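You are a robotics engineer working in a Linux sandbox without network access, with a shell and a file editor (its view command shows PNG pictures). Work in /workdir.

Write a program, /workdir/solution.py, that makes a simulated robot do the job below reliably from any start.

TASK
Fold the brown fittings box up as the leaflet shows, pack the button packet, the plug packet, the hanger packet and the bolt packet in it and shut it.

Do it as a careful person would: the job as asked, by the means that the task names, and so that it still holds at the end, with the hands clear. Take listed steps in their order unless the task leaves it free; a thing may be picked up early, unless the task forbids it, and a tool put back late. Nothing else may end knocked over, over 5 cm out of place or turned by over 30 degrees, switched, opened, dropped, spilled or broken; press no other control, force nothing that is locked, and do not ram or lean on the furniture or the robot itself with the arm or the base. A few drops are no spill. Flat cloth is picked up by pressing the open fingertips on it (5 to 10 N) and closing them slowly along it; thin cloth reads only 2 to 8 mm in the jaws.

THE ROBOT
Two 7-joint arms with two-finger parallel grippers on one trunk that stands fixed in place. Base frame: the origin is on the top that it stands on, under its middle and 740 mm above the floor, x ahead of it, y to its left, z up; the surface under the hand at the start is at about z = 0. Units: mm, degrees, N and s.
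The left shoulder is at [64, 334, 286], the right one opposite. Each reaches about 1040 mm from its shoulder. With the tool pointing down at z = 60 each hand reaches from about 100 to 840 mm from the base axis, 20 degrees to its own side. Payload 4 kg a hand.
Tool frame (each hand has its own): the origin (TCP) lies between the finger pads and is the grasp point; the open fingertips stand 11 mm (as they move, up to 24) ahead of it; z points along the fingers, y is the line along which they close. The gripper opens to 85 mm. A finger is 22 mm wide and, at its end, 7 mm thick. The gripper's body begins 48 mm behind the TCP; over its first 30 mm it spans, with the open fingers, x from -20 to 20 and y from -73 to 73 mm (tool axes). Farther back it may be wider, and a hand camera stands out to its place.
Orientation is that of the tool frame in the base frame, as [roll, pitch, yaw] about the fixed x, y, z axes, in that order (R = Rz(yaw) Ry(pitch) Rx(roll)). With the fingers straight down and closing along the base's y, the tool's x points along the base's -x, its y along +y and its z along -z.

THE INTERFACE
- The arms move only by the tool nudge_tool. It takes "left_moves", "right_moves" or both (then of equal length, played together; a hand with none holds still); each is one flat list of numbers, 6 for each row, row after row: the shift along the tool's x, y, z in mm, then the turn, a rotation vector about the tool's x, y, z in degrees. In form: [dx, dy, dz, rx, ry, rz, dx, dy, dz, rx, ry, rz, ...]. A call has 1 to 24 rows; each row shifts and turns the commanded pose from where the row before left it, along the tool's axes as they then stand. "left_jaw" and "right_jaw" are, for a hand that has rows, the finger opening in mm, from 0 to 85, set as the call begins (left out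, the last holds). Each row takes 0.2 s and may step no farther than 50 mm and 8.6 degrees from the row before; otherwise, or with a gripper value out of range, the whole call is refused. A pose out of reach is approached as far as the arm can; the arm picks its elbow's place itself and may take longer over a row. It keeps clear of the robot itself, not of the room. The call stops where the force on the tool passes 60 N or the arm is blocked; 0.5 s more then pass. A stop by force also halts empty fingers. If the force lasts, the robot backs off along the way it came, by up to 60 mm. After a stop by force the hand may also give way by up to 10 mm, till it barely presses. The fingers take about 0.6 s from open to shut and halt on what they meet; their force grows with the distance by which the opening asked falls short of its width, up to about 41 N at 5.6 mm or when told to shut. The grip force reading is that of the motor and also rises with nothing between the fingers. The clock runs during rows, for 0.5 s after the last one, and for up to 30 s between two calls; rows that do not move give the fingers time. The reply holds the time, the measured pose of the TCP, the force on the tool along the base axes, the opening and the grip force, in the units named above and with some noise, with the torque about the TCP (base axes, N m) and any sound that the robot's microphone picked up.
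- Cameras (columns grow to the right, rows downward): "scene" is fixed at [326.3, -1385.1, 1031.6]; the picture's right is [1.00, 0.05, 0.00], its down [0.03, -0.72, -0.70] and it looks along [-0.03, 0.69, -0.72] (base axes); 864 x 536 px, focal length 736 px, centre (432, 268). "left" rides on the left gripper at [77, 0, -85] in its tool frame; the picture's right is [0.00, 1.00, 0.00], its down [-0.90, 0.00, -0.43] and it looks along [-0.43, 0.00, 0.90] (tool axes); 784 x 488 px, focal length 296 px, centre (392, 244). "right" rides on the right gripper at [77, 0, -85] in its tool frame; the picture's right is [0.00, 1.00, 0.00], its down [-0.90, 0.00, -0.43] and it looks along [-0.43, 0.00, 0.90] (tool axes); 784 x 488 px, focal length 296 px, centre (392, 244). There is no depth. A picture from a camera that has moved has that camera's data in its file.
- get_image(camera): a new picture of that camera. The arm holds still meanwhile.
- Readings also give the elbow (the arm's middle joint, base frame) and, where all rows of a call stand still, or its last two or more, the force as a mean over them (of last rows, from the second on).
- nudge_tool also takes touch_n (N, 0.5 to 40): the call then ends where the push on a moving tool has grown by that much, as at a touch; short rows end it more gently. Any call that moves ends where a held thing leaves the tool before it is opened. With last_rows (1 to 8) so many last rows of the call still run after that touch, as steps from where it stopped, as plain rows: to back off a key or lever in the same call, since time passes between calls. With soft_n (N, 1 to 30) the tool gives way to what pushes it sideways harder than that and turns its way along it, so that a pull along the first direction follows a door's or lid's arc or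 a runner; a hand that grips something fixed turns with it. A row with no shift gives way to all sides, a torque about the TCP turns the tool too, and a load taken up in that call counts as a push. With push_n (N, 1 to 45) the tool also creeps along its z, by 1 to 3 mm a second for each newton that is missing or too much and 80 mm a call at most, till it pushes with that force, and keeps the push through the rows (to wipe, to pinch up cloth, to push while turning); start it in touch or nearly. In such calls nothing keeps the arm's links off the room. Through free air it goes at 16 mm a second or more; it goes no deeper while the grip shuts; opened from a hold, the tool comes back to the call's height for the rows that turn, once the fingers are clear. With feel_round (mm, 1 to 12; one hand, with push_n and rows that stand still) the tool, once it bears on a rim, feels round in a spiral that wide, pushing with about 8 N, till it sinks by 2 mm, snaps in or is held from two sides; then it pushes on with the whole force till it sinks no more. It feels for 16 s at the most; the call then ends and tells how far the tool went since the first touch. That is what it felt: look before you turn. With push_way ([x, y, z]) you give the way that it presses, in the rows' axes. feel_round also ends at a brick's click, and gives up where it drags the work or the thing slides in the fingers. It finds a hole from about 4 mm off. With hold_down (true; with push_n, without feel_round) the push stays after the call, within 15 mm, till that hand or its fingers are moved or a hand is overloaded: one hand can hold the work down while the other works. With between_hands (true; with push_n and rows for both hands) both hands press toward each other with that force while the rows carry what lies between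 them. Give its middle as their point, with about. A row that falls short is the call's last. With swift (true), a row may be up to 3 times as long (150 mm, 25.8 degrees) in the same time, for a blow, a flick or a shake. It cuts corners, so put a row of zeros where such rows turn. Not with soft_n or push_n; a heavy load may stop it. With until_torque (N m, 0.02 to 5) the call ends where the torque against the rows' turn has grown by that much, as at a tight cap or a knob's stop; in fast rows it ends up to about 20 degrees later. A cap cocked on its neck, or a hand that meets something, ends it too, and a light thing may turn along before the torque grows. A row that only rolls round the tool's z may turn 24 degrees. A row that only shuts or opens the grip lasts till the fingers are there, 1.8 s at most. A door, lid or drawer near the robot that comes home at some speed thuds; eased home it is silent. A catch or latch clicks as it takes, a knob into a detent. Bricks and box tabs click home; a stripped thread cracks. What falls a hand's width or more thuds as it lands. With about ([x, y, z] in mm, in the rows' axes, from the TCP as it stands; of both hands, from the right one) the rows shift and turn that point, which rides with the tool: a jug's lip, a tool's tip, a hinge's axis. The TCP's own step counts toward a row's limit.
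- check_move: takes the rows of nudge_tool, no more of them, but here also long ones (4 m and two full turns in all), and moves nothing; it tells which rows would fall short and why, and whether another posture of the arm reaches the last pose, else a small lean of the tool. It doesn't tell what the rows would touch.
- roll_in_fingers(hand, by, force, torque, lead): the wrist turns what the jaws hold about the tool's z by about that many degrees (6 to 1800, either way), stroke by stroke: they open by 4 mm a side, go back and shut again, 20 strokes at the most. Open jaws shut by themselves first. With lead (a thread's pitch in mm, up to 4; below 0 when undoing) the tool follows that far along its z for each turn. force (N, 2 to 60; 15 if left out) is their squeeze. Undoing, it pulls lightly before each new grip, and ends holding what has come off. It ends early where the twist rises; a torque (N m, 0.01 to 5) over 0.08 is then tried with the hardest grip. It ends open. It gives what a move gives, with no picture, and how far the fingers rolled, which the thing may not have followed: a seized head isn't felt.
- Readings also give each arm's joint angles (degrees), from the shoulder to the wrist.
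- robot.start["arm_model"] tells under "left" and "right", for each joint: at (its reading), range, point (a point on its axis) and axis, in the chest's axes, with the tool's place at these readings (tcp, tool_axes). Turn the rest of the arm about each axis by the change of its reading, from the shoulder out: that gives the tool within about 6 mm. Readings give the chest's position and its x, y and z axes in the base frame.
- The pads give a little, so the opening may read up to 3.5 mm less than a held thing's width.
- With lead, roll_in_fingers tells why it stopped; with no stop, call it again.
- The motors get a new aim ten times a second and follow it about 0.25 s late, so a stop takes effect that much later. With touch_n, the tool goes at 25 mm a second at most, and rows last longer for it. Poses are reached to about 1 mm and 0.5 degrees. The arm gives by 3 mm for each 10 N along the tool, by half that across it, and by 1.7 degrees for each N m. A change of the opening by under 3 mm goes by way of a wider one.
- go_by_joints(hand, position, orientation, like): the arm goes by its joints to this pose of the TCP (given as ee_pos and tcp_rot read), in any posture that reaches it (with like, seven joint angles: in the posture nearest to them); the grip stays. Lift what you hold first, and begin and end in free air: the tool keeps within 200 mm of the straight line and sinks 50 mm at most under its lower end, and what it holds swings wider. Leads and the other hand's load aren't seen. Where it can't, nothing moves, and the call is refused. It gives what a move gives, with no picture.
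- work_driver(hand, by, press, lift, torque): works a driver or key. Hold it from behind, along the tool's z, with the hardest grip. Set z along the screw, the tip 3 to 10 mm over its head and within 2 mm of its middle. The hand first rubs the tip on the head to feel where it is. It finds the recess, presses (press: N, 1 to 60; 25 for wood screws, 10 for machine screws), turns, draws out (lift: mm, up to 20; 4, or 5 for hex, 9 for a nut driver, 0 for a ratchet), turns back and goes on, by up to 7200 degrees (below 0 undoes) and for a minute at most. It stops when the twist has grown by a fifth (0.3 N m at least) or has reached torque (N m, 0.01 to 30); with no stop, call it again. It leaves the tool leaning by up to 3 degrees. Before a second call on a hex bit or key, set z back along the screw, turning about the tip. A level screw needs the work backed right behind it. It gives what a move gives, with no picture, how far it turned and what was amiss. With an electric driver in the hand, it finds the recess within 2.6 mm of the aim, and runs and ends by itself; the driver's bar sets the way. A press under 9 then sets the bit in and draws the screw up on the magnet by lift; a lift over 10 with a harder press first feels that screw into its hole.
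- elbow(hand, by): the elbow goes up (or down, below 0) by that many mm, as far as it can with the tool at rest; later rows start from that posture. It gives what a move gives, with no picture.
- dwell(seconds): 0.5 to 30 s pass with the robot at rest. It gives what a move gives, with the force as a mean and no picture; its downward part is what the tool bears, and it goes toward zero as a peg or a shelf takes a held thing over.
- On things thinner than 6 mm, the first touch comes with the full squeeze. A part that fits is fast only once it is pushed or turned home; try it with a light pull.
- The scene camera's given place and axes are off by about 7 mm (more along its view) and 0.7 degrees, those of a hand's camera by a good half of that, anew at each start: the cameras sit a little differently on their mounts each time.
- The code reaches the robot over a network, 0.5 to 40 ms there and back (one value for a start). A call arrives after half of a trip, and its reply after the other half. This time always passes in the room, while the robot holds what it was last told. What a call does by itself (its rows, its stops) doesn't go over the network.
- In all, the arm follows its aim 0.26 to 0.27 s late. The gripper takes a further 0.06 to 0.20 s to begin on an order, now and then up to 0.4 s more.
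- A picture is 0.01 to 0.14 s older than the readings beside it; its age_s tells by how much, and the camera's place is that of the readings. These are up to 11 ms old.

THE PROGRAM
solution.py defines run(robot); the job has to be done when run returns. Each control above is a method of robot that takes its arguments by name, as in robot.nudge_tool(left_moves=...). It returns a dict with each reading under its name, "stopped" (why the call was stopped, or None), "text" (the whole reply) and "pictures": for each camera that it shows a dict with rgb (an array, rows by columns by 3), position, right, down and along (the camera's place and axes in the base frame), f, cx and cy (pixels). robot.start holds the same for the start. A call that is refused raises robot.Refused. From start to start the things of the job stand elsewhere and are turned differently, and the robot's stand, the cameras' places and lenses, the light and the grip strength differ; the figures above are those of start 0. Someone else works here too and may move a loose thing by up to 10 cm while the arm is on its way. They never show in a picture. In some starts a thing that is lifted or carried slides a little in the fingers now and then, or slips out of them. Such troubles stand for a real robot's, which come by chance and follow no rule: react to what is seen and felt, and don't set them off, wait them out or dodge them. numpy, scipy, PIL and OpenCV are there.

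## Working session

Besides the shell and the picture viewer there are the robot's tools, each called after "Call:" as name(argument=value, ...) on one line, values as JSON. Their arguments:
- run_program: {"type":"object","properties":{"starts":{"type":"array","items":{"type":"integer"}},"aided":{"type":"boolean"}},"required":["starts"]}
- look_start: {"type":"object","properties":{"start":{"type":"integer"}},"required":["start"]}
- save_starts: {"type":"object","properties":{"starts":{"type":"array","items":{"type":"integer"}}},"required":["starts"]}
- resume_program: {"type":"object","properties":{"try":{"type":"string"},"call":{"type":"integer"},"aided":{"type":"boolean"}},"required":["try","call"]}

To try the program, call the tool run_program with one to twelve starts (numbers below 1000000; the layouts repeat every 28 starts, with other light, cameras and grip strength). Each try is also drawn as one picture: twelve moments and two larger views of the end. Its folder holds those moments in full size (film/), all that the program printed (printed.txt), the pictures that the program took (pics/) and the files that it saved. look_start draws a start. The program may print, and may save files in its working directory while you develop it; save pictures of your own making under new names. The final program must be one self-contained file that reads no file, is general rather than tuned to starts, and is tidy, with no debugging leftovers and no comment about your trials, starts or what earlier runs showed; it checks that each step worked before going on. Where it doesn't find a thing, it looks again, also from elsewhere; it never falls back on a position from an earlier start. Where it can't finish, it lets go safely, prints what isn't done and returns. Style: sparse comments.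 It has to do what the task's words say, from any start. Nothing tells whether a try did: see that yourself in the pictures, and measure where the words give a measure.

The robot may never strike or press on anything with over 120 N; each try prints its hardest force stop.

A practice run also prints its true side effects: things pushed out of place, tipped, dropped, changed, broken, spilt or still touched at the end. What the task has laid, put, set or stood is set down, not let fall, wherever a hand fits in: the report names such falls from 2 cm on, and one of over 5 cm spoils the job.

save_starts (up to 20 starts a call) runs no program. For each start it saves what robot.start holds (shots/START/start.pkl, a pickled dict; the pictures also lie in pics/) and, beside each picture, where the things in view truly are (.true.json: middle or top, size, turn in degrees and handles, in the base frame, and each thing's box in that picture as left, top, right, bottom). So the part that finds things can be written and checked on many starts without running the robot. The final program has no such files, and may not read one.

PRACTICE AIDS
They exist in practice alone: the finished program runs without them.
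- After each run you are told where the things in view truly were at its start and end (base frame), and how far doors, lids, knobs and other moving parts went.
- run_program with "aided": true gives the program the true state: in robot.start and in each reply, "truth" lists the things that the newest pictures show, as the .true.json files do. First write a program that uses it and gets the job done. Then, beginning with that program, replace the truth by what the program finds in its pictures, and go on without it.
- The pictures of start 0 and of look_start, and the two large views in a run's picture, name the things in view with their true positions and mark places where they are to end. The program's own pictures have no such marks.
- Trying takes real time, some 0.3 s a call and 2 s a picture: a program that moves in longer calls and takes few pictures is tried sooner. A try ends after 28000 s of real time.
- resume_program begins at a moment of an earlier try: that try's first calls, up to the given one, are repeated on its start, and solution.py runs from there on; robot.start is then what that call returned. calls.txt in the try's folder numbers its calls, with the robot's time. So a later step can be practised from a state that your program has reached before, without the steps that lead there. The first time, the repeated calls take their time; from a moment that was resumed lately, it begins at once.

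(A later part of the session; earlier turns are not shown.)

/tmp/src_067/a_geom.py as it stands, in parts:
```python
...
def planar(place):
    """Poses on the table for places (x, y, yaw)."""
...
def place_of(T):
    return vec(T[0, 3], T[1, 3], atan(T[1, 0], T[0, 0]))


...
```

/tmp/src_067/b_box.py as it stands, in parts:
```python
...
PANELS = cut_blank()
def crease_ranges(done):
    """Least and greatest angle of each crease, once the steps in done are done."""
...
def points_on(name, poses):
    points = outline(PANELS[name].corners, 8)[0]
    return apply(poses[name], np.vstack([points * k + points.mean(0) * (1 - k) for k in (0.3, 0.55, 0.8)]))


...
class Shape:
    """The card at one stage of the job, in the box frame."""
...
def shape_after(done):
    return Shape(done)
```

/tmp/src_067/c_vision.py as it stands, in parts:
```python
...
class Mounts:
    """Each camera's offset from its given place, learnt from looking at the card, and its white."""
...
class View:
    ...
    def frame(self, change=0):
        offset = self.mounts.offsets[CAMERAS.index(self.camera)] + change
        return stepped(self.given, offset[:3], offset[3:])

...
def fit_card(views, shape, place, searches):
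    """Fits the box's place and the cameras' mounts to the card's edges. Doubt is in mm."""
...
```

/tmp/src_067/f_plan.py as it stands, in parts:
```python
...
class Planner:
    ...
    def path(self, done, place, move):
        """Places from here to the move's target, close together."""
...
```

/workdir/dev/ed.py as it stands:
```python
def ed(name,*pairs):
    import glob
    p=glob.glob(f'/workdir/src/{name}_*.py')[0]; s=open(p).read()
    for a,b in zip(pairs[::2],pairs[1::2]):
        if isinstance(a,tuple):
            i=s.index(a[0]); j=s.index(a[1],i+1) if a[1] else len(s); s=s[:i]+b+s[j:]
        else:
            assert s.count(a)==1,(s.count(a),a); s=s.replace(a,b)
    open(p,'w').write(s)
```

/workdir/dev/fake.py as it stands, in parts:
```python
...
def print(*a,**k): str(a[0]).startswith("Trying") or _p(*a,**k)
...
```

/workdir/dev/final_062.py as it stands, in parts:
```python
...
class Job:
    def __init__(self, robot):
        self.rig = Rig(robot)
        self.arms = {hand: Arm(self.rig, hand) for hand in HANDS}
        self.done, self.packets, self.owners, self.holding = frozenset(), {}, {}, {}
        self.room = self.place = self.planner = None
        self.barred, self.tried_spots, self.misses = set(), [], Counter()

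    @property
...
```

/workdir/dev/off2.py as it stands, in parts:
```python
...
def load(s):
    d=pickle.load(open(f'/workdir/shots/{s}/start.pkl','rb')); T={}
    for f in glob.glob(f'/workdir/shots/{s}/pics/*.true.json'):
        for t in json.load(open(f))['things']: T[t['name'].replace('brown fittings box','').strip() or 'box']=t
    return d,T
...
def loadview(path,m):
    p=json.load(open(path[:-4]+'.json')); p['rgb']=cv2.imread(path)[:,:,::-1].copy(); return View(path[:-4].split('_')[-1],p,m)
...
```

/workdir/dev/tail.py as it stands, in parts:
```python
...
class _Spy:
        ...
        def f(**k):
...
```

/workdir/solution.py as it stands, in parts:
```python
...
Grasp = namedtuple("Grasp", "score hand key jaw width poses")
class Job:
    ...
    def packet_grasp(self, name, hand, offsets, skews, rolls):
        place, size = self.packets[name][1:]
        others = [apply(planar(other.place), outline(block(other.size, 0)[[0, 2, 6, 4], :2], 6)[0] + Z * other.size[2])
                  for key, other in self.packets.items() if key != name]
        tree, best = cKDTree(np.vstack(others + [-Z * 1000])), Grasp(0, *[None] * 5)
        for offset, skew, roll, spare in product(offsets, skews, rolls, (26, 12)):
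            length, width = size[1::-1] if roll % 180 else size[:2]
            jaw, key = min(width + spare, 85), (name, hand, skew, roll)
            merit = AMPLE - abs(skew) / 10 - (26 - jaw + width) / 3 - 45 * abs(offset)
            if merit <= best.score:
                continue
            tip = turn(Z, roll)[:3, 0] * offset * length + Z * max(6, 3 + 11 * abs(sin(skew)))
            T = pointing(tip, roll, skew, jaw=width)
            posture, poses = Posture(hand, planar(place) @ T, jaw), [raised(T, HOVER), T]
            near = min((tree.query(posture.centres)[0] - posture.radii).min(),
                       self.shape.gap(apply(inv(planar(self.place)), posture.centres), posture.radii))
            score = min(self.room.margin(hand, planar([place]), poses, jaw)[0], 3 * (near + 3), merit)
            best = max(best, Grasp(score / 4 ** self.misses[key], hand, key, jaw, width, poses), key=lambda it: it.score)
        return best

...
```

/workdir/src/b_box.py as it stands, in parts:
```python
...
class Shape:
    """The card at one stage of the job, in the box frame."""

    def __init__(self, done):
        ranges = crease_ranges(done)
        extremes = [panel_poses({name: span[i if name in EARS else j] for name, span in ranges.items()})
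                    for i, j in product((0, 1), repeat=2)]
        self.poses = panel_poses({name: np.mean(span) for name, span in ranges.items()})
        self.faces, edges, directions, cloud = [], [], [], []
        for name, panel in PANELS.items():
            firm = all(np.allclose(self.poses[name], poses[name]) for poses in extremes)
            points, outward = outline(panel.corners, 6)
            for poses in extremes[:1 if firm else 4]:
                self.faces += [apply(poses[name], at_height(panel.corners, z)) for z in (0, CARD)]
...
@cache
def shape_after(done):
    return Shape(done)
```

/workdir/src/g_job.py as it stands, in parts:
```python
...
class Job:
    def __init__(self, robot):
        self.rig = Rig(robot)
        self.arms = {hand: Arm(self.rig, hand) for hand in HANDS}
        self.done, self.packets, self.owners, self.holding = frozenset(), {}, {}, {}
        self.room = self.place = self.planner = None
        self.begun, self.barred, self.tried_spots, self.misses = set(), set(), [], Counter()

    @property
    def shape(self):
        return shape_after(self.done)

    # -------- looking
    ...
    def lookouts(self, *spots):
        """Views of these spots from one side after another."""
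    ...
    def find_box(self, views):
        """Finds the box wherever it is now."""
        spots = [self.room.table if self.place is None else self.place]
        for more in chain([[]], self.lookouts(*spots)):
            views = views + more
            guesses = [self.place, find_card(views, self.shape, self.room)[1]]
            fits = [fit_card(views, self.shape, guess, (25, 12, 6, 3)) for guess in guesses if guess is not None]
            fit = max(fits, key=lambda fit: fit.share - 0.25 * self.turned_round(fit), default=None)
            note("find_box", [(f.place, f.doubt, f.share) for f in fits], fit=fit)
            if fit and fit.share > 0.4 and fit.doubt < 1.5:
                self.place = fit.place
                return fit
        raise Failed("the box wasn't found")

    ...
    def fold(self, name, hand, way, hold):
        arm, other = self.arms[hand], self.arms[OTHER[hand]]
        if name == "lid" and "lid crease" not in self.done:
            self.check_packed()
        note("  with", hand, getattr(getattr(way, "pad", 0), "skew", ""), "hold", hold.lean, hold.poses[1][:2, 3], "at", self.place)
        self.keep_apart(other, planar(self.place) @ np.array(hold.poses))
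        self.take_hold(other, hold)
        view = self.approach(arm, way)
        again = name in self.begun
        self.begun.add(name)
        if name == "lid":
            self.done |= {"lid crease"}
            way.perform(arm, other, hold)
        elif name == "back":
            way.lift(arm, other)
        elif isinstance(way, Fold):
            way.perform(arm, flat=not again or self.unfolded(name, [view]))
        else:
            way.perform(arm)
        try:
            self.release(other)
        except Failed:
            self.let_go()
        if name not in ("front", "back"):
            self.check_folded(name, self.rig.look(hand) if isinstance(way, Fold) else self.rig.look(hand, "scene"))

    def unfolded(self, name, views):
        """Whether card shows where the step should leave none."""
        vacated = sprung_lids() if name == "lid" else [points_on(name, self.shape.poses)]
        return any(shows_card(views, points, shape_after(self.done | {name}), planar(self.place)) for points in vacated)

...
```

```bash
cd /workdir; grep -v 'pry\|lifted\|  bear\|  hold\|eased' runs/068_start30/log.txt | cut -c1-230 | head -50; echo; grep -n 'find_box\|FAILED\|^==\|bent' runs/068_start50/log.txt | cut -c1-200 | head -70
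```

```text
start
room 0.25 [21 -206 90] 1.01 [-215 -102 91]
find_box (([238 -153 152] 0.50 0.69)) doubt 0.50 share 0.69 pic9 ERR [-2.1 0.3 -0.1]
packet button (1.61 [272 303 123] (66 40 20))
packet plug (1.88 [281 190 0.0] (64 42 18))
packet hanger (1.85 [173 317 164] (70 40 18))
packet bolt (1.61 [109 144 80] (62 36 18))
== (side 1) call 19 t 67.7 cpu 63
  with left 0 hold 27 [-31 -20] at [238 -153 152]
check_box [0.2 0.3 0.1] doubt 0.81 share 0.66 pic11 ERR [-2.1 0.0 -0.0]
check_box [-0.4 0.6 -0.1] doubt 0.64 share 0.70 pic14 ERR [-1.5 -0.3 -0.1]
  bent True | tip 41 25 30 e 2 0 1 F 3 -1 3 w 41.2 rbe=-2 rfe=-2 rs=135 box [2.5 0.7 0.4]
FAILED injected call 59 t 170.2 cpu 64 _check < fold < advance < finish
find_box (([238 -154 152] 0.78 0.35) ([238 -154 152] 0.78 0.35)) doubt 0.78 share 0.35 pic18 ERR [-1.6 0.0 -0.1]
find_box (([238 -153 152] 0.45 0.38) ([238 -153 152] 0.45 0.38)) doubt 0.45 share 0.38 pic20 ERR [-1.2 -0.3 -0.2]
find_box (([238 -153 152] 0.36 0.40) ([238 -153 152] 0.36 0.40)) doubt 0.36 share 0.40 pic22 ERR [-1.1 -0.7 -0.2]
packet button (2.37 [271 303 124] (66 40 20))
packet plug (2.06 [282 190 1.5] (64 42 18))
packet hanger (2.37 [173 316 165] (70 40 18))
packet bolt (1.86 [109 144 80] (62 36 18))
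== (side -1) call 72 t 187.9 cpu 71
  with left 0 hold 27 [31 -20] at [238 -153 152]
check_box [-0.3 -1.1 0.0] doubt 0.82 share 0.52 pic27 ERR [-1.3 0.5 -0.2]
check_box [-0.3 0.6 -0.0] doubt 0.82 share 0.38 pic30 ERR [-0.8 0.1 -0.2]
  bent True | tip -41 25 32 e -2 -1 2 F -3 -0 0 w 41.2 ls=134 box [-2.5 0.4 0.2]
FAILED injected call 105 t 254.8 cpu 71 _check < fold < advance < finish
find_box (([238 -153 152] 0.75 0.30) ([238 -153 152] 0.75 0.30)) doubt 0.75 share 0.30 pic34 ERR [-0.8 -0.1 -0.3]
find_box (([238 -153 152] 0.51 0.31) ([238 -153 152] 0.51 0.31)) doubt 0.51 share 0.31 pic36 ERR [-1.1 -0.8 -0.3]
find_box (([238 -153 152] 0.39 0.33) ([238 -153 152] 0.39 0.33)) doubt 0.39 share 0.33 pic38 ERR [-0.9 -1.0 -0.3]
find_box (([238 -152 152] 0.34 0.30) ([238 -152 152] 0.34 0.30)) doubt 0.34 share 0.30 pic40 ERR [-0.7 -1.1 -0.3]
find_box (([238 -152 152] 0.30 0.30) ([238 -152 152] 0.30 0.30)) doubt 0.30 share 0.30 pic42 ERR [-0.7 -1.1 -0.4]
find_box (([238 -152 152] 0.28 0.31) ([238 -152 152] 0.28 0.31)) doubt 0.28 share 0.31 pic44 ERR [-0.7 -1.2 -0.4]
find_box (([238 -152 152] 0.26 0.31) ([238 -152 152] 0.26 0.31)) doubt 0.26 share 0.31 pic46 ERR [-0.7 -1.2 -0.3]
FAILED the box wasn't found call 131 t 319.1 cpu 85 find_box < take_stock < finish
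find_box (([238 -153 152] 0.59 0.36) ([238 -153 152] 0.59 0.36)) doubt 0.59 share 0.36 pic49 ERR [-1.0 -1.0 -0.4]
find_box (([238 -153 152] 0.46 0.36) ([238 -153 152] 0.46 0.36)) doubt 0.46 share 0.36 pic51 ERR [-1.0 -1.0 -0.3]
find_box (([238 -152 152] 0.35 0.36) ([238 -152 152] 0.35 0.36)) doubt 0.35 share 0.36 pic53 ERR [-0.8 -1.1 -0.3]
find_box (([238 -152 152] 0.31 0.32) ([238 -152 152] 0.31 0.32)) doubt 0.31 share 0.32 pic55 ERR [-0.7 -1.2 -0.3]
find_box (([238 -152 152] 0.28 0.32) ([238 -152 152] 0.28 0.32)) doubt 0.28 share 0.32 pic57 ERR [-0.7 -1.3 -0.3]
find_box (([238 -152 152] 0.26 0.32) ([238 -152 152] 0.26 0.32)) doubt 0.26 share 0.32 pic59 ERR [-0.7 -1.3 -0.3]
find_box (([238 -152 152] 0.25 0.33) ([238 -152 152] 0.25 0.33)) doubt 0.25 share 0.33 pic61 ERR [-0.7 -1.3 -0.3]
FAILED the box wasn't found call 153 t 370.5 cpu 97 find_box < take_stock < finish
find_box (([238 -153 152] 0.59 0.36) ([238 -153 152] 0.59 0.36)) doubt 0.59 share 0.36 pic64 ERR [-1.0 -1.1 -0.3]
find_box (([238 -153 152] 0.46 0.36) ([238 -153 152] 0.46 0.36)) doubt 0.46 share 0.36 pic66 ERR [-0.9 -1.0 -0.3]
find_box (([238 -152 152] 0.35 0.36) ([238 -152 152] 0.35 0.36)) doubt 0.35 share 0.36 pic68 ERR [-0.8 -1.2 -0.3]
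find_box (([238 -152 152] 0.31 0.32) ([238 -152 152] 0.31 0.32)) doubt 0.31 share 0.32 pic70 ERR [-0.8 -1.2 -0.3]
find_box (([238 -152 152] 0.28 0.32) ([238 -152 152] 0.28 0.32)) doubt 0.28 share 0.32 pic72 ERR [-0.8 -1.2 -0.3]
find_box (([238 -152 152] 0.26 0.33) ([238 -152 152] 0.26 0.33)) doubt 0.26 share 0.33 pic74 ERR [-0.8 -1.3 -0.3]
find_box (([238 -152 152] 0.25 0.33) ([238 -152 152] 0.25 0.33)) doubt 0.25 share 0.33 pic76 ERR [-0.8 -1.2 -0.3]
FAILED the box wasn't found call 175 t 421.8 cpu 110 find_box < take_stock < finish

3:find_box (([59 -160 -178] 0.98 0.83)) doubt 0.98 share 0.83 pic9 ERR [0.3 1.0 -0.5]
12:== (None [139 -140 182]) call 37 t 136.3 cpu 52
16:find_box (([133 -146 -180] 0.65 0.78) ([133 -146 -180] 0.65 0.78)) doubt 0.65 share 0.78 pic12 ERR [0.1 1.4 0.0]
20:find_box (([137 -142 -180] 0.65 0.73) ([137 -142 -180] 0.65 0.73)) doubt 0.65 share 0.73 pic14 ERR [0.0 1.9 0.4]
21:== (side -1) call 64 t 200.8 cpu 57
31:  bent True | tip -42 -26 30 e -2 -1 0 F -3 -2 3 w 40.5 ls=134 box [-1.6 -1.5 0.3]
33:FAILED injected call 97 t 258.6 cpu 58 _check < fold < advance < finish
34:find_box (([135 -141 -180] 0.70 0.43) ([135 -141 -180] 0.70 0.43)) doubt 0.70 share 0.43 pic23 ERR [0.9 0.7 0.2]
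44:== (side -1) call 123 t 302.4 cpu 62
51:  bent False | tip -40 -25 31 e -1 -0 2 F -2 -0 2 w 40.6 ls=133 box [-0.4 -0.9 -0.2]
62:== (left [239 -100 172]) call 187 t 465.5 cpu 68
66:== (side 1) call 200 t 492.5 cpu 70
76:  bent True | tip 41 25 30 e 1 -0 1 F 2 -0 2 w 40.5 rs=135 box [2.2 -1.3 0.2]
78:FAILED injected call 234 t 551.4 cpu 70 _check < fold < advance < finish
79:find_box (([239 -98 -188] 0.89 0.33) ([242 -99 172] 1.52 0.26)) doubt 0.89 share 0.33 pic56 ERR [-0.4 0.0 -0.3]
80:find_box (([240 -98 -187] 0.58 0.37) ([240 -98 173] 0.58 0.37)) doubt 0.58 share 0.37 pic58 ERR [-0.6 0.4 -0.2]
81:find_box (([239 -99 -187] 0.46 0.39) ([239 -99 173] 0.46 0.39)) doubt 0.46 share 0.39 pic60 ERR [-0.5 0.7 -0.1]
82:find_box (([239 -99 -187] 0.39 0.38) ([247 -100 171] 0.74 0.25)) doubt 0.39 share 0.38 pic62 ERR [-0.2 1.2 -0.1]
83:find_box (([239 -99 -187] 0.33 0.39) ([239 -99 173] 0.33 0.39)) doubt 0.33 share 0.39 pic64 ERR [0.1 1.3 -0.1]
84:find_box (([239 -99 -187] 0.31 0.39) ([239 -99 173] 0.31 0.39)) doubt 0.31 share 0.39 pic66 ERR [0.0 1.3 -0.1]
85:find_box (([239 -99 -187] 0.28 0.39) ([239 -99 173] 0.28 0.39)) doubt 0.28 share 0.39 pic68 ERR [0.2 1.2 -0.1]
86:FAILED the box wasn't found call 256 t 603.9 cpu 82 find_box < take_stock < finish
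87:find_box (([239 -97 -187] 0.69 0.39) ([239 -97 173] 0.69 0.39)) doubt 0.69 share 0.39 pic71 ERR [0.4 -0.5 -0.1]
88:find_box (([239 -98 -187] 0.55 0.40) ([239 -98 173] 0.55 0.40)) doubt 0.55 share 0.40 pic73 ERR [0.4 0.2 -0.0]
99:== (side 1) call 285 t 638.4 cpu 88
106:  bent False | tip 40 26 30 e 0 1 0 F 3 1 2 w 40.4 rbe=-2 rfe=-2 rs=135 box [0.5 -0.5 0.3]
108:== (ear -1 -1) call 313 t 695.7 cpu 90
118:== (ear 1 1) call 344 t 753.8 cpu 91
128:== (ear -1 1) call 376 t 813.6 cpu 93
141:FAILED the hanger packet isn't between the fingers call 415 t 889.7 cpu 95 shift_packet < park < advance < finish
142:find_box (([239 -97 -187] 0.89 0.59) ([239 -97 173] 0.89 0.59)) doubt 0.89 share 0.59 pic119 ERR [-0.7 0.1 -0.2]
158:== (right [219 -400 352]) call 467 t 1009.3 cpu 101
176:== (ear 1 -1) call 490 t 1057.0 cpu 102
186:== front call 522 t 1118.0 cpu 103
196:== inner call 549 t 1159.5 cpu 104
218:== (wing -1) call 599 t 1235.8 cpu 105
228:  bent True | tip -32 244 16 e -0 -1 1 F -1 -0 2 w 40.6 llw=158 box [-2.1 0.9 -0.2]
230:FAILED injected call 631 t 1291.6 cpu 106 _check < fold < advance < finish
231:find_box (([214 -403 -10] 1.00 0.49) ([214 -403 -10] 0.99 0.49)) doubt 0.99 share 0.49 pic166 ERR [0.4 -1.0 -0.2]
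247:== (wing -1) call 671 t 1328.4 cpu 110
254:  bent False | tip -32 245 17 e 0 0 2 F -1 0 2 w 40.0 llw=156 box [-0.1 1.5 0.2]
256:== flap call 697 t 1379.8 cpu 111
265:  bent True | tip -0 256 32 e -0 1 -0 F 0 2 0 w 40.6 lf=116 box [0.6 2.4 0.3]
267:FAILED injected call 727 t 1426.6 cpu 111 _check < fold < advance < finish
268:find_box (([214 -404 -10] 0.92 0.51) ([214 -404 -10] 0.94 0.51)) doubt 0.92 share 0.51 pic206 ERR [-0.6 -1.0 -0.1]
284:== flap call 767 t 1467.7 cpu 115
291:  bent False | tip -0 255 32 e -0 0 -0 F 2 2 -0 w 39.8 lf=115 box [0.6 0.8 0.0]
293:== (left [239 160 182]) call 793 t 1515.5 cpu 116
308:== (wing 1) call 814 t 1561.8 cpu 117
318:  bent True | tip 33 245 15 e 1 -0 0 F 1 -2 2 w 40.1 rlw=159 box [2.1 -1.0 -0.3]
320:FAILED injected call 847 t 1618.2 cpu 118 _check < fold < advance < finish
321:find_box (([239 159 -178] 1.10 0.38) ([256 -147 5.7] 1.80 0.18)) doubt 1.10 share 0.38 pic248 ERR [0.3 -0.9 0.3]
322:find_box (([239 159 -178] 0.73 0.36) ([239 159 -178] 0.73 0.36)) doubt 0.73 share 0.36 pic250 ERR [-0.0 -0.7 0.3]
323:find_box (([238 158 -177] 0.52 0.37) ([248 -52 3.1] 0.83 0.25)) doubt 0.52 share 0.37 pic252 ERR [1.5 0.4 0.7]
324:find_box (([237 157 -177] 0.46 0.37) ([249 -52 3.0] 0.77 0.26)) doubt 0.46 share 0.37 pic254 ERR [1.5 0.6 0.7]
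325:find_box (([237 157 -177] 0.41 0.37) ([250 -51 3.0] 0.65 0.28)) doubt 0.41 share 0.37 pic256 ERR [1.5 0.4 0.7]
326:find_box (([238 158 -177] 0.38 0.38) ([249 -51 3.2] 0.63 0.26)) doubt 0.38 share 0.38 pic258 ERR [1.4 0.4 0.6]
327:find_box (([238 157 -177] 0.35 0.37) ([249 -50 3.6] 0.63 0.24)) doubt 0.35 share 0.37 pic260 ERR [0.9 0.5 0.5]
328:FAILED the box wasn't found call 870 t 1665.1 cpu 129 find_box < take_stock < finish
329:find_box (([240 156 -178] 0.96 0.33) ([240 156 -178] 0.96 0.33)) doubt 0.96 share 0.33 pic263 ERR [-1.0 1.8 0.2]
330:find_box (([240 156 -177] 0.72 0.32) ([240 156 -177] 0.71 0.32)) doubt 0.71 share 0.32 pic265 ERR [-1.0 1.7 0.4]
331:find_box (([239 157 -177] 0.48 0.33) ([239 157 -177] 0.47 0.33)) doubt 0.47 share 0.33 pic267 ERR [0.3 1.1 0.4]
332:find_box (([238 157 -177] 0.43 0.34) ([238 157 -177] 0.44 0.34)) doubt 0.44 share 0.34 pic269 ERR [0.8 0.7 0.6]
333:find_box (([238 157 -177] 0.40 0.33) ([238 157 -177] 0.40 0.33)) doubt 0.40 share 0.33 pic271 ERR [0.9 0.6 0.6]
334:find_box (([238 157 -177] 0.36 0.34) ([238 157 -177] 0.37 0.34)) doubt 0.36 share 0.34 pic273 ERR [0.6 0.6 0.5]
335:find_box (([239 157 -177] 0.34 0.34) ([239 157 -177] 0.34 0.34)) doubt 0.34 share 0.34 pic275 ERR [0.3 0.7 0.4]
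336:FAILED the box wasn't found call 891 t 1709.5 cpu 140 find_box < take_stock < finish
337:find_box (([240 156 -178] 0.96 0.33) ([240 156 -178] 0.97 0.33)) doubt 0.97 share 0.33 pic278 ERR [-1.1 1.8 0.2]
338:find_box (([240 156 -177] 0.72 0.32) ([240 157 -177] 0.72 0.32)) doubt 0.72 share 0.32 pic280 ERR [-0.9 1.5 0.4]
339:find_box (([239 157 -177] 0.48 0.33) ([239 157 -177] 0.48 0.33)) doubt 0.48 share 0.33 pic282 ERR [0.1 1.1 0.4]
```

```bash
cd /workdir && cat dev/off2.py; python3 - <<'EOF'
import glob,re,pickle,numpy as np,collections
R=collections.defaultdict(list)
for d in sorted(glob.glob('/workdir/runs/0[56]*')):
    try: L=open(d+'/log.txt').read().splitlines()
    except: continue
    if '068' in d: continue
    n=0
    for l in L:
        if re.match(r'== \(?(side|ear|front|inner|wing|flap|back|pack|lid)',l): st=re.match(r'== \(?(\w+)',l)[1]
        if l.startswith('start'): st='start'
        m=re.search(r'^find_box.* doubt (\S+) share (\S+) pic\d+(?: ERR \[(.*)\])?',l)
        if m: R[st].append((float(m[2]),float(m[1]),np.abs(np.array(m[3].split(),float)).max() if m[3] else -1,d[-11:]))
for k,v in R.items():
    v.sort(); print(k,len(v),v[:6],'median',v[len(v)//2][0])
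EOF
```

```text
import glob,json,pickle,time,sys
for _f in sorted(glob.glob('/workdir/src/[a-y]_*.py')): exec(compile(open(_f).read(),_f,'exec'))
np.set_printoptions(precision=1,suppress=True,linewidth=200)
def load(s):
    d=pickle.load(open(f'/workdir/shots/{s}/start.pkl','rb')); T={}
    for f in glob.glob(f'/workdir/shots/{s}/pics/*.true.json'):
        for t in json.load(open(f))['things']: T[t['name'].replace('brown fittings box','').strip() or 'box']=t
    return d,T
def tp(t): return vec(*t['centre'][:2],t['yaw'])
def loadview(path,m):
    p=json.load(open(path[:-4]+'.json')); p['rgb']=cv2.imread(path)[:,:,::-1].copy(); return View(path[:-4].split('_')[-1],p,m)
def survey(s):
    m=Mounts(); return [loadview(f,m) for f in sorted(glob.glob(f'/workdir/runs/05[13]_start{s}/pics/*.png'))[3:-1]]
S12=[0,1,2,3,9,10,12,16,20,22,23,27]
def note(*a,**k): pass
start 136 [(0.53, 0.69, np.float64(3.1), '/054_start2'), (0.53, 0.7, np.float64(3.1), '/054_start2'), (0.57, 0.3, np.float64(2.4), '067_start28'), (0.58, 0.52, np.float64(1.6), '054_start15'), (0.59, 0.29, np.float64(0.8), '/055_start0'), (0.59, 0.29, np.float64(0.8), '/058_start0')] median 0.76
lid 6 [(0.48, 0.78, np.float64(179.0), '057_start27'), (0.57, 0.86, np.float64(180.0), '057_start27'), (0.77, 0.72, np.float64(1.1), '058_start17'), (0.81, 0.76, np.float64(0.8), '/058_start4'), (0.83, 0.7, np.float64(1.0), '053_start27'), (0.84, 0.7, np.float64(0.4), '053_start27')] median 0.81
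side 38 [(0.44, 0.48, np.float64(0.8), '055_start12'), (0.49, 0.73, np.float64(1.0), '055_start24'), (0.56, 0.62, np.float64(2.3), '054_start12'), (0.56, 0.66, np.float64(0.3), '055_start24'), (0.57, 0.43, np.float64(0.7), '055_start12'), (0.58, 0.57, np.float64(1.6), '/055_start2')] median 0.75
wing 29 [(0.26, 1.32, np.float64(1.8), '067_start44'), (0.29, 1.38, np.float64(1.9), '067_start44'), (0.3, 1.34, np.float64(1.8), '067_start44'), (0.32, 0.94, np.float64(2.3), '067_start44'), (0.33, 0.95, np.float64(2.0), '067_start44'), (0.4, 0.55, np.float64(1.0), '067_start44')] median 0.74
back 5 [(0.57, 0.78, np.float64(0.8), '058_start24'), (0.74, 0.92, np.float64(0.2), '/061_start2'), (0.83, 0.83, np.float64(0.4), '/058_start3'), (0.87, 1.37, np.float64(1.1), '058_start14'), (0.88, 1.37, np.float64(1.0), '058_start14')] median 0.83
pack 27 [(0.29, 2.54, np.float64(1.6), '060_start25'), (0.3, 1.42, np.float64(27.0), '067_start30'), (0.34, 1.07, np.float64(4.9), '067_start30'), (0.38, 0.96, np.float64(4.8), '067_start30'), (0.4, 0.86, np.float64(4.8), '067_start30'), (0.42, 1.44, np.float64(0.8), '064_start65')] median 0.75
inner 32 [(0.2, 3.26, np.float64(2.1), '061_start22'), (0.54, 1.35, np.float64(1.0), '061_start22'), (0.58, 1.8, np.float64(1.7), '/060_start1'), (0.59, 1.98, np.float64(1.8), '/060_start6'), (0.6, 1.4, np.float64(2.3), '064_start39'), (0.63, 1.22, np.float64(2.1), '064_start39')] median 0.82
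front 4 [(0.41, 0.93, np.float64(1.4), '067_start39'), (0.75, 0.75, np.float64(1.8), '/060_start0'), (0.79, 0.73, np.float64(0.5), '/060_start0'), (0.86, 0.61, np.float64(1.2), '/060_start5')] median 0.79
ear 15 [(0.4, 0.81, np.float64(0.9), '064_start50'), (0.41, 0.88, np.float64(0.9), '064_start50'), (0.43, 1.04, np.float64(1.6), '061_start37'), (0.43, 1.09, np.float64(2.1), '/060_start9'), (0.43, 1.09, np.float64(2.1), '/060_start9'), (0.43, 1.09, np.float64(2.1), '/060_start9')] median 0.44
flap 1 [(0.75, 1.05, np.float64(2.1), '064_start31')] median 0.75
```

```bash
cd /workdir && python3 - <<'EOF'
exec(open('/workdir/dev/ed.py').read())
ed('b','''    """The card at one stage of the job, in the box frame."""

    def __init__(self, done):
        ranges = crease_ranges(done)
''','''    """The card at one stage of the job, in the box frame. A step that is only begun may or may not have worked."""

    def __init__(self, done, begun):
        least, most = crease_ranges(done), crease_ranges(done | begun)
        ranges = {name: (least[name][0], most[name][1]) for name in PANELS}
''','''def shape_after(done):
    return Shape(done)''','''def shape_after(done, begun=frozenset()):
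    return Shape(done, begun)''')
ed('g','''        self.done, self.packets, self.owners, self.holding = frozenset(), {}, {}, {}
''','''        self.done = self.begun = frozenset()
        self.packets, self.owners, self.holding = {}, {}, {}
''','''        self.begun, self.barred, self.tried_spots, self.misses = set(), set(), [], Counter()
''','''        self.barred, self.tried_spots, self.misses = set(), [], Counter()
''','''        return shape_after(self.done)
''','''        return shape_after(self.done, self.begun - self.done)
''','''"lid crease" not in self.done''','''"lid crease" not in self.begun''',
'''        self.begun.add(name)
        if name == "lid":
            self.done |= {"lid crease"}
''','''        self.begun |= {"lid crease" if name == "lid" else name}
        if name == "lid":
''','''[points_on(name, self.shape.poses)]''','''[points_on(name, shape_after(self.done).poses)]''',
'''        for more in chain([[]], self.lookouts(*spots)):
            views = views + more
''','''        for count, more in enumerate(chain([[]], self.lookouts(*spots))):
            views = views + more
''','''fit.share > 0.4 and''','''fit.share > 0.4 - count / 60 and''')
EOF
cat > dev/union.py <<'EOF'
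exec(open('/workdir/dev/off2.py').read())
import os,re
for d in sys.argv[1:]:
    d='/workdir/runs/'+d; L=open(d+'/log.txt').read().splitlines(); pics=sorted(glob.glob(d+'/pics/*.png'),key=lambda f:int(os.path.basename(f).split('_')[0]))
    begun=frozenset(); fits={f[0]:f for f in pickle.load(open(d+'/fits.pkl','rb'))}
    for i,l in enumerate(L):
        m=re.match(r'== \(?(side|wing|flap) ?(-?\d)?\)? call (\d+)',l)
        if m: name=(m[1],int(m[2])) if m[2] else m[1]; c=int(m[3])
        if 'FAILED injected' in l:
            begun|={name}; n=int(re.search(r'pic(\d+)',L[i+1])[1]); st=pickle.load(open(f'{d}/state{c}.pkl','rb')); mo=Mounts(); mo.__dict__.update(st['mounts'])
            V=[loadview(f,mo) for f in pics[3:][n-3:n]]; _,done,place,_,tr=fits[n]
            print(d[-8:],name,[(f'{f.share:.2f} {f.doubt:.2f}',place_of(inv(planar(tr))@planar(f.place))) for f in (fit_card(V,s,place,(25,12,6,3)) for s in (shape_after(done),shape_after(done,begun),shape_after(done|begun)))])
EOF
python3 dev/union.py 068_start30 068_start50 068_start44 068_start39; grep -n -B6 -A3 "FAILED the box isn't" runs/068_start39/log.txt | cut -c1-200;  grep -n -B6 -A3 "FAILED the button" runs/068_start39/log.txt | cut -c1-200; grep -n -B4 -A6 "FAILED the hanger" runs/068_start50/log.txt | cut -c1-200
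```

```text
_start30 ('side', 1) [('0.35 0.78', array([-1.6,  0. , -0.1])), ('0.51 0.79', array([-1.6,  0.1, -0.1])), ('0.53 0.79', array([-1.6,  0.1, -0.1]))]
_start30 ('side', -1) [('0.30 0.75', array([-0.8, -0.1, -0.3])), ('0.62 0.76', array([-0.9, -0.2, -0.3])), ('0.64 0.82', array([-0.9, -0.1, -0.3]))]
_start50 ('side', -1) [('0.43 0.70', array([0.9, 0.7, 0.2])), ('0.63 0.71', array([0.9, 0.7, 0.2])), ('0.66 0.71', array([1. , 0.7, 0.2]))]
_start50 ('side', 1) [('0.33 0.89', array([-0.4,  0. , -0.3])), ('0.58 0.92', array([-0.3,  0. , -0.3])), ('0.61 0.92', array([-0.3,  0. , -0.3]))]
_start50 ('wing', -1) [('0.49 1.00', array([ 0.5, -1. , -0.2])), ('0.60 0.99', array([ 0.5, -1. , -0.2])), ('0.61 0.98', array([ 0.4, -1. , -0.2]))]
_start50 flap [('0.51 0.92', array([-0.6, -1. , -0.1])), ('0.65 1.01', array([-0.5, -1.1, -0.2])), ('0.65 1.01', array([-0.5, -1.1, -0.2]))]
_start50 ('wing', 1) [('0.38 1.10', array([ 0.3, -0.9,  0.3])), ('0.48 1.12', array([ 0.2, -0.9,  0.3])), ('0.49 1.01', array([ 0.1, -0.9,  0.3]))]
_start44 ('side', 1) [('0.55 0.49', array([0.3, 1. , 0.5])), ('0.79 0.49', array([0.3, 1. , 0.5])), ('0.79 0.49', array([0.3, 1. , 0.5]))]
_start44 ('side', -1) [('0.36 0.68', array([0.6, 1.7, 0.7])), ('0.60 0.69', array([0.7, 1.8, 0.7])), ('0.62 0.69', array([0.8, 1.7, 0.7]))]
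_start44 ('wing', 1) [('0.49 0.74', array([0.1, 0.2, 0.2])), ('0.58 0.75', array([0.1, 0.2, 0.2])), ('0.58 0.74', array([0. , 0.2, 0.2]))]
_start44 ('wing', -1) [('0.56 0.62', array([ 1.7, -1. , -0. ])), ('0.68 0.62', array([ 1.7, -1. , -0. ])), ('0.69 0.61', array([ 1.7, -1. , -0. ]))]
_start44 flap [('0.49 0.77', array([ 1.1, -2.1,  0.5])), ('0.63 0.83', array([ 1.1, -2.1,  0.5])), ('0.63 0.83', array([ 1.1, -2.1,  0.5]))]
_start39 ('side', 1) [('0.61 0.49', array([-0.4,  2.3, -0.1])), ('0.87 0.49', array([-0.4,  2.3, -0.1])), ('0.87 0.49', array([-0.4,  2.3, -0.1]))]
_start39 ('side', -1) [('0.43 0.72', array([-1. , -0.5,  0.6])), ('0.67 0.74', array([-1.2, -0.4,  0.5])), ('0.69 0.75', array([-1.1, -0.4,  0.6]))]
_start39 ('wing', 1) [('0.58 0.60', array([-0.7,  1.6,  0.1])), ('0.72 0.60', array([-0.7,  1.6,  0.1])), ('0.72 0.58', array([-0.8,  1.6,  0.1]))]
_start39 ('wing', -1) [('0.56 0.67', array([-0.2, -2.6, -0.1])), ('0.66 0.68', array([-0.1, -2.6, -0.1])), ('0.66 0.67', array([-0.1, -2.6, -0.1]))]
_start39 flap [('0.60 0.85', array([ 1.1, -2.7,  0.5])), ('0.81 0.98', array([ 1. , -3. ,  0.4])), ('0.81 0.98', array([ 1. , -2.9,  0.4]))]
179-  pry -1.41 20.2 13.7 | tip 79 -170 0 e 7 -1 1 F 11 2 2 w 0.0 box [-3.2 -0.8 -4.1]
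180-  lifted | tip 77 -131 70 e 5 -0 -1 F 10 -0 1 w 0.0 fw=58 iw=2 lfe=80 ls=78 rfe=80 rs=78 wt=4 box [-4.7 0.5 -5.0]
181-  eased | tip -5 -43 6 e -5 -2 8 F -4 -1 12 w 0.1 fw=23 lfe=78 rfe=78 wt=1 box [-1.3 -0.6 -4.8]
182-== inner call 437 t 899.6 cpu 92
183-  with right -18 hold 28 [86 26] at [301 -363 41]
184-check_box [-3.3 1.2 -4.7] doubt 2.02 share 0.68 pic101 ERR [-1.4 2.2 0.3]
185:FAILED the box isn't where it was call 441 t 917.5 cpu 92 check_box < approach < take_hold < fold
186-find_box (([297 -362 36] 1.67 0.69) ([297 -362 36] 1.73 0.69)) doubt 1.73 share 0.69 pic104 ERR [-2.0 2.1 0.2]
187-find_box (([297 -363 36] 1.26 0.70) ([298 -363 36] 1.21 0.70)) doubt 1.26 share 0.70 pic106 ERR [-1.8 1.8 0.3]
188-packet button (2.95 [600 -761 158] (66 40 20))
9-park plug right 22.0 [700 -340 0.0] 22.0 0
10-  picked plug (0 0) | tip 3 -0 3 e 3 -0 -1 F -0 -1 -0 w 40.9 box [152 195 -79]
11-  put plug | tip -0 1 3 e 0 0 0 F -0 -0 1 w 40.9 box [-396 -26 30]
12-packet button (1.21 [448 -569 34] (66 40 20))
13-park button right 20.6 [700 -580 0.0] 20.6 0
14-  picked button (14 180) | tip 1 2 5 e 0 2 0 F 1 1 0 w 0.0 box [-4.0 249 -4.4]
15:FAILED the button packet isn't between the fingers call 39 t 113.3 cpu 54 shift_packet < park < advance < finish
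16-find_box (([302 -366 30] 0.44 0.74) ([302 -366 30] 0.44 0.74)) doubt 0.44 share 0.74 pic14 ERR [-1.3 0.8 0.3]
17-packet button (1.58 [382 -637 30] (66 40 20))
18-packet plug (1.69 [695 -337 0.0] (64 42 18))
137-  eased | tip 21 -20 3 e -0 1 7 F -1 1 4 w 0.0 ls=79 box [0.6 -3.0 0.0]
138-packet hanger (1.23 [9.9 156 123] (70 40 18))
139-park hanger right 22.0 [-220 -640 0.0] 22.0 0
140-  picked hanger (0 0) | tip -0 -0 5 e -0 -0 0 F 0 -0 -0 w 0.1 box [-337 -53 50]
141:FAILED the hanger packet isn't between the fingers call 415 t 889.7 cpu 95 shift_packet < park < advance < finish
142-find_box (([239 -97 -187] 0.89 0.59) ([239 -97 173] 0.89 0.59)) doubt 0.89 share 0.59 pic119 ERR [-0.7 0.1 -0.2]
143-packet button (20.9 [64 -665 6.0] (66 20 40))
144-packet button (5.7 [86 -679 0.0] (66 40 20))
145-packet plug (1.57 [-102 -640 0.0] (64 42 18))
146-packet hanger (5.5 [62 116 118] (70 40 18))
147-packet bolt (15.4 [-268 44 135] (62 36 18))
```

```bash
cd /workdir && ./build final && python3 dev/lint.py; awk 'length>120{print FILENAME": "FNR": "length}' solution.py; grep -n 'note\|print(' solution.py; timeout 500 ./fk 3 2>&1 | tail -3
```

```text
2085 lines
def run
382 # How dark the leaflet's print is, in cells of 21 mm.
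912 # A way has a jaw opening, the box frame poses that it needs room for (the first one in free air)
913 # and a perform method. A way of holding the box also has a release method, and a reach beyond which
914 # the arm is too soft for it.
1077 # A front ear that stays too far in jams the inner wall; a back ear that stays too far out, the back wall.
long 1831
solution.py: 1831: 121
2070:                print(f"Trying again: {failure}")
2083:        print(f"Not finished: {failure}. Steps not done: {left}")
3 [ 154. -134. -175.] P(pl r -20,160 19) s-R21 P(ha r -60,240 22) [l>254,-74,175] s+L21 e--R22 e++L22 e-+R22 [r>234,-354,-5] e+-R22 frR20 inR20 w-L21 flL21 P(bo r -220,-540 19) [l>274,66,175] w+L19 baR22 paR22 liR20 | jumps 93 65s
```

```bash
cd /workdir && python3 - <<'EOF'
exec(open('/workdir/dev/ed.py').read())
ed('g','''            best = max(best, Grasp(score / 4 ** self.misses[key], hand, key, jaw, width, poses), key=lambda it: it.score)
''','''            grasp = Grasp(score / 4 ** self.misses[key], hand, key, jaw, width, poses)
            best = max(best, grasp, key=lambda grasp: grasp.score)
''')
EOF
./build final && python3 dev/lint.py | tail -2; cp solution.py dev/final_069.py
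```

```text
2086 lines
914 # the arm is too soft for it.
1077 # A front ear that stays too far in jams the inner wall; a back ear that stays too far out, the back wall.
```

Call:
run_program(starts=[100,101,102,103,104,105,106,107,108,109,110,111])

```text
start 100: the program ran to its end; ended at 1341 s after 670 calls; force stops 0; side effects: none; picture: runs/069_start100/film.png
truly, at the start (base frame, mm): brown fittings box middle [247.0, -395.0, 2.0], turned 58.0 degrees; button packet middle [612.0, -643.0, 10.0], turned 72.0 degrees; brown fittings box inside top [246.0, -394.0, 3.0], turned 58.0 degrees; plug packet middle [532.0, -599.0, 9.0], turned 32.0 degrees; hanger packet middle [567.0, -444.0, 9.0], turned 151.0 degrees; bolt packet middle [383.0, -638.0, 9.0], turned 138.0 degrees; box leaflet middle [439.0, -140.0, 133.0], turned -36.0 degrees; brown fittings box inner wall middle [390.0, -483.0, 2.0], turned to -0.0 degrees (shut 90.0, open 0.0); brown fittings box wall top middle [365.0, -468.0, 2.0], turned to -0.0 degrees (shut 90.0, open 0.0); brown fittings box front wall middle [340.0, -452.0, 2.0], turned to -0.0 degrees (shut 90.0, open 0.0); brown fittings box right front ear middle [398.0, -355.0, 2.0], turned to -0.0 degrees (shut 90.0, open 0.0); brown fittings box left front ear middle [280.0, -548.0, 2.0], turned to -0.0 degrees (shut 90.0, open 0.0); brown fittings box right side middle [307.0, -299.0, 2.0], turned to -0.0 degrees (shut 90.0, open 0.0); brown fittings box left side middle [188.0, -492.0, 2.0], turned to -0.0 degrees (shut 90.0, open 0.0); brown fittings box back wall middle [155.0, -339.0, 2.0], turned to -0.0 degrees (shut 90.0, open 0.0); brown fittings box right back ear middle [215.0, -243.0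, 2.0], turned to 0.0 degrees (shut 90.0, open 0.0)
truly, at the end (base frame, mm): brown fittings box middle [407.0, -414.0, 2.0], turned -172.0 degrees; button packet middle [448.0, -444.0, 13.0], turned 7.0 degrees; brown fittings box inside top [408.0, -415.0, 3.0], turned -172.0 degrees; plug packet middle [371.0, -455.0, 12.0], turned -172.0 degrees; hanger packet middle [443.0, -385.0, 12.0], turned 7.0 degrees; bolt packet middle [363.0, -396.0, 12.0], turned -172.0 degrees; brown fittings box lid middle [408.0, -421.0, 53.0], turned to 93.5 degrees (shut 90.0, open 0.0); brown fittings box wall top middle [397.0, -336.0, 55.0], turned to 82.1 degrees (shut 90.0, open 0.0); brown fittings box front wall middle [396.0, -333.0, 28.0], turned to 89.5 degrees (shut 90.0, open 0.0); brown fittings box inner wall middle [397.0, -340.0, 29.0], turned to 97.1 degrees (shut 90.0, open 0.0); brown fittings box lid flap middle [398.0, -344.0, 29.0], turned to 86.3 degrees (shut 90.0, open 0.0); brown fittings box right front ear middle [340.0, -344.0, 28.0], turned to 89.6 degrees (shut 90.0, open 0.0); brown fittings box back wall middle [418.0, -496.0, 28.0], turned to 87.7 degrees (shut 90.0, open 0.0); brown fittings box right lid wing middle [327.0, -429.0, 32.0], turned to 92.0 degrees (shut 90.0, open 0.0); brown fittings box right back ear middle [361.0, -499.0, 28.0], turned to 89.5 degrees (shut 90.0, open 0.0); brown fittings box right side middle [321.0, -425.0, 28.0], turned to 89.5 degrees (shut 90.0, open 0.0)
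truly, parts that move: brown fittings box inner wall turns from 90 (shut) to 0 (open) degrees: -0 at the start, -0 to 111.2 on the way, 97.1 at the end; brown fittings box wall top turns from 90 (shut) to 0 (open) degrees: -0 at the start, -0 to 96.5 on the way, 82.1 at the end; brown fittings box front wall turns from 90 (shut) to 0 (open) degrees: -0 at the start, -0 to 91.2 on the way, 89.5 at the end; brown fittings box right front ear turns from 90 (shut) to 0 (open) degrees: -0 at the start, -0 to 130.6 on the way, 89.6 at the end; brown fittings box left front ear turns from 90 (shut) to 0 (open) degrees: -0 at the start, -0.8 to 136 on the way, 89.6 at the end; brown fittings box right side turns from 90 (shut) to 0 (open) degrees: -0 at the start, -0 to 132.9 on the way, 89.5 at the end; brown fittings box left side turns from 90 (shut) to 0 (open) degrees: -0 at the start, -0 to 134.6 on the way, 89.6 at the end; brown fittings box back wall turns from 90 (shut) to 0 (open) degrees: -0 at the start, -0.8 to 90.5 on the way, 87.7 at the end

start 101: the program ran to its end; ended at 1379 s after 695 calls; force stops 0; side effects: none; picture: runs/069_start101/film.png
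truly, at the start (base frame, mm): brown fittings box middle [213.0, -182.0, 2.0], turned -166.0 degrees; button packet middle [155.0, 195.0, 10.0], turned 154.0 degrees; brown fittings box inside top [214.0, -184.0, 3.0], turned -166.0 degrees; plug packet middle [189.0, 93.0, 9.0], turned 41.0 degrees; hanger packet middle [79.0, 155.0, 9.0], turned 87.0 degrees; bolt packet middle [295.0, 135.0, 9.0], turned 140.0 degrees; brown fittings box left back ear middle [349.0, -259.0, 2.0], turned to 0.0 degrees (shut 90.0, open 0.0); brown fittings box left side middle [323.0, -155.0, 2.0], turned to -0.0 degrees (shut 90.0, open 0.0); brown fittings box left lid wing middle [365.0, -366.0, 2.0], turned to 0.0 degrees (shut 90.0, open 0.0); brown fittings box back wall middle [239.0, -287.0, 2.0], turned to -0.0 degrees (shut 90.0, open 0.0); brown fittings box left front ear middle [297.0, -50.0, 2.0], turned to -0.0 degrees (shut 90.0, open 0.0); brown fittings box lid middle [264.0, -387.0, 2.0], turned to 0.0 degrees (shut 90.0, open 0.0); brown fittings box lid flap middle [288.0, -482.0, 2.0], turned to 0.0 degrees (shut 90.0, open 0.0); brown fittings box inner wall middle [173.0, -19.0, 2.0], turned to -0.0 degrees (shut 90.0, open 0.0); brown fittings box front wall middle [187.0, -77.0, 2.0], turned to -0.0 degrees (shut 90.0, open 0.0); brown fittings box wall top middle [180.0, -48.0, 2.0], turned to -0.0 degrees (shut 90.0, open 0.0)
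truly, at the end (base frame, mm): brown fittings box middle [275.0, 87.0, 2.0], turned 174.0 degrees; button packet middle [309.0, 43.0, 13.0], turned 176.0 degrees; plug packet middle [234.0, 54.0, 12.0], turned -6.0 degrees; hanger packet middle [316.0, 106.0, 12.0], turned -6.0 degrees; brown fittings box wall top middle [283.0, 165.0, 55.0], turned to 83.6 degrees (shut 90.0, open 0.0); brown fittings box lid middle [275.0, 80.0, 55.0], turned to 92.2 degrees (shut 90.0, open 0.0); brown fittings box front wall middle [283.0, 168.0, 28.0], turned to 89.5 degrees (shut 90.0, open 0.0); brown fittings box lid flap middle [282.0, 157.0, 33.0], turned to 87.5 degrees (shut 90.0, open 0.0); brown fittings box inner wall middle [282.0, 161.0, 29.0], turned to 95.5 degrees (shut 90.0, open 0.0); brown fittings box left front ear middle [340.0, 159.0, 28.0], turned to 89.6 degrees (shut 90.0, open 0.0); brown fittings box left lid wing middle [356.0, 75.0, 34.0], turned to 90.7 degrees (shut 90.0, open 0.0); brown fittings box back wall middle [267.0, 4.0, 28.0], turned to 87.7 degrees (shut 90.0, open 0.0); brown fittings box left side middle [362.0, 78.0, 28.0], turned to 89.3 degrees (shut 90.0, open 0.0); brown fittings box left back ear middle [325.0, 3.0, 28.0], turned to 89.5 degrees (shut 90.0, open 0.0); brown fittings box right side middle [189.0, 95.0, 28.0], turned to 89.3 degrees (shut 90.0, open 0.0); brown fittings box right back ear middle [210.0, 14.0, 28.0], turned to 89.5 degrees (shut 90.0, open 0.0)
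truly, parts that move: brown fittings box left back ear turns from 90 (shut) to 0 (open) degrees: 0 at the start, -0.3 to 152.2 on the way, 89.5 at the end; brown fittings box left side turns from 90 (shut) to 0 (open) degrees: -0 at the start, -0 to 134.3 on the way, 89.3 at the end; brown fittings box left lid wing turns from 90 (shut) to 0 (open) degrees: 0 at the start, 0 to 160.2 on the way, 90.7 at the end; brown fittings box back wall turns from 90 (shut) to 0 (open) degrees: -0 at the start, -0.4 to 90.5 on the way, 87.7 at the end; brown fittings box left front ear turns from 90 (shut) to 0 (open) degrees: -0 at the start, -0.3 to 135.2 on the way, 89.6 at the end; brown fittings box lid turns from 90 (shut) to 0 (open) degrees: 0 at the start, -2.8 to 92.2 on the way, 92.2 at the end; brown fittings box lid flap turns from 90 (shut) to 0 (open) degrees: 0 at the start, 0 to 115.3 on the way, 87.5 at the end; brown fittings box inner wall turns from 90 (shut) to 0 (open) degrees: -0 at the start, -0 to 109.6 on the way, 95.5 at the end
Trying again: the card's edge slipped off the finger

start 102: the program ran to its end; ended at 1211 s after 618 calls; force stops 0; side effects: none; picture: runs/069_start102/film.png
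truly, at the start (base frame, mm): brown fittings box middle [244.0, -444.0, 2.0], turned 22.0 degrees; button packet middle [529.0, -691.0, 10.0], turned 41.0 degrees; brown fittings box inside top [243.0, -443.0, 3.0], turned 22.0 degrees; plug packet middle [642.0, -603.0, 9.0], turned -114.0 degrees; hanger packet middle [492.0, -330.0, 9.0], turned 92.0 degrees; bolt packet middle [497.0, -475.0, 9.0], turned 57.0 degrees; brown fittings box right front ear middle [389.0, -501.0, 2.0], turned to -0.0 degrees (shut 90.0, open 0.0); box leaflet middle [535.0, -115.0, 133.0], turned -37.0 degrees; brown fittings box inner wall middle [307.0, -599.0, 2.0], turned to -0.0 degrees (shut 90.0, open 0.0); brown fittings box wall top middle [296.0, -572.0, 2.0], turned to -0.0 degrees (shut 90.0, open 0.0); brown fittings box right side middle [349.0, -401.0, 2.0], turned to -0.0 degrees (shut 90.0, open 0.0); brown fittings box front wall middle [285.0, -544.0, 2.0], turned to -0.0 degrees (shut 90.0, open 0.0); brown fittings box right lid wing middle [258.0, -207.0, 2.0], turned to 0.0 degrees (shut 90.0, open 0.0); brown fittings box right back ear middle [308.0, -302.0, 2.0], turned to 0.0 degrees (shut 90.0, open 0.0); brown fittings box left front ear middle [180.0, -586.0, 2.0], turned to -0.0 degrees (shut 90.0, open 0.0); brown fittings box lid flap middle [127.0, -157.0, 2.0], turned to 0.0 degrees (shut 90.0, open 0.0)
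truly, at the end (base frame, mm): brown fittings box middle [411.0, -341.0, 2.0], turned 132.0 degrees; button packet middle [412.0, -394.0, 13.0], turned 132.0 degrees; brown fittings box inside top [410.0, -343.0, 3.0], turned 132.0 degrees; plug packet middle [359.0, -337.0, 12.0], turned -48.0 degrees; hanger packet middle [454.0, -353.0, 12.0], turned -48.0 degrees; bolt packet middle [403.0, -297.0, 12.0], turned 132.0 degrees; brown fittings box lid middle [406.0, -346.0, 54.0], turned to 92.6 degrees (shut 90.0, open 0.0); brown fittings box wall top middle [469.0, -289.0, 55.0], turned to 82.5 degrees (shut 90.0, open 0.0); brown fittings box front wall middle [472.0, -287.0, 28.0], turned to 89.5 degrees (shut 90.0, open 0.0); brown fittings box lid flap middle [463.0, -295.0, 32.0], turned to 87.2 degrees (shut 90.0, open 0.0); brown fittings box inner wall middle [467.0, -292.0, 29.0], turned to 96.7 degrees (shut 90.0, open 0.0); brown fittings box right front ear middle [431.0, -246.0, 28.0], turned to 89.6 degrees (shut 90.0, open 0.0); brown fittings box left front ear middle [508.0, -332.0, 28.0], turned to 89.6 degrees (shut 90.0, open 0.0); box leaflet middle [535.0, -115.0, 133.0], turned -37.0 degrees; brown fittings box back wall middle [349.0, -397.0, 28.0], turned to 87.6 degrees (shut 90.0, open 0.0); brown fittings box left lid wing middle [463.0, -405.0, 34.0], turned to 90.1 degrees (shut 90.0, open 0.0)
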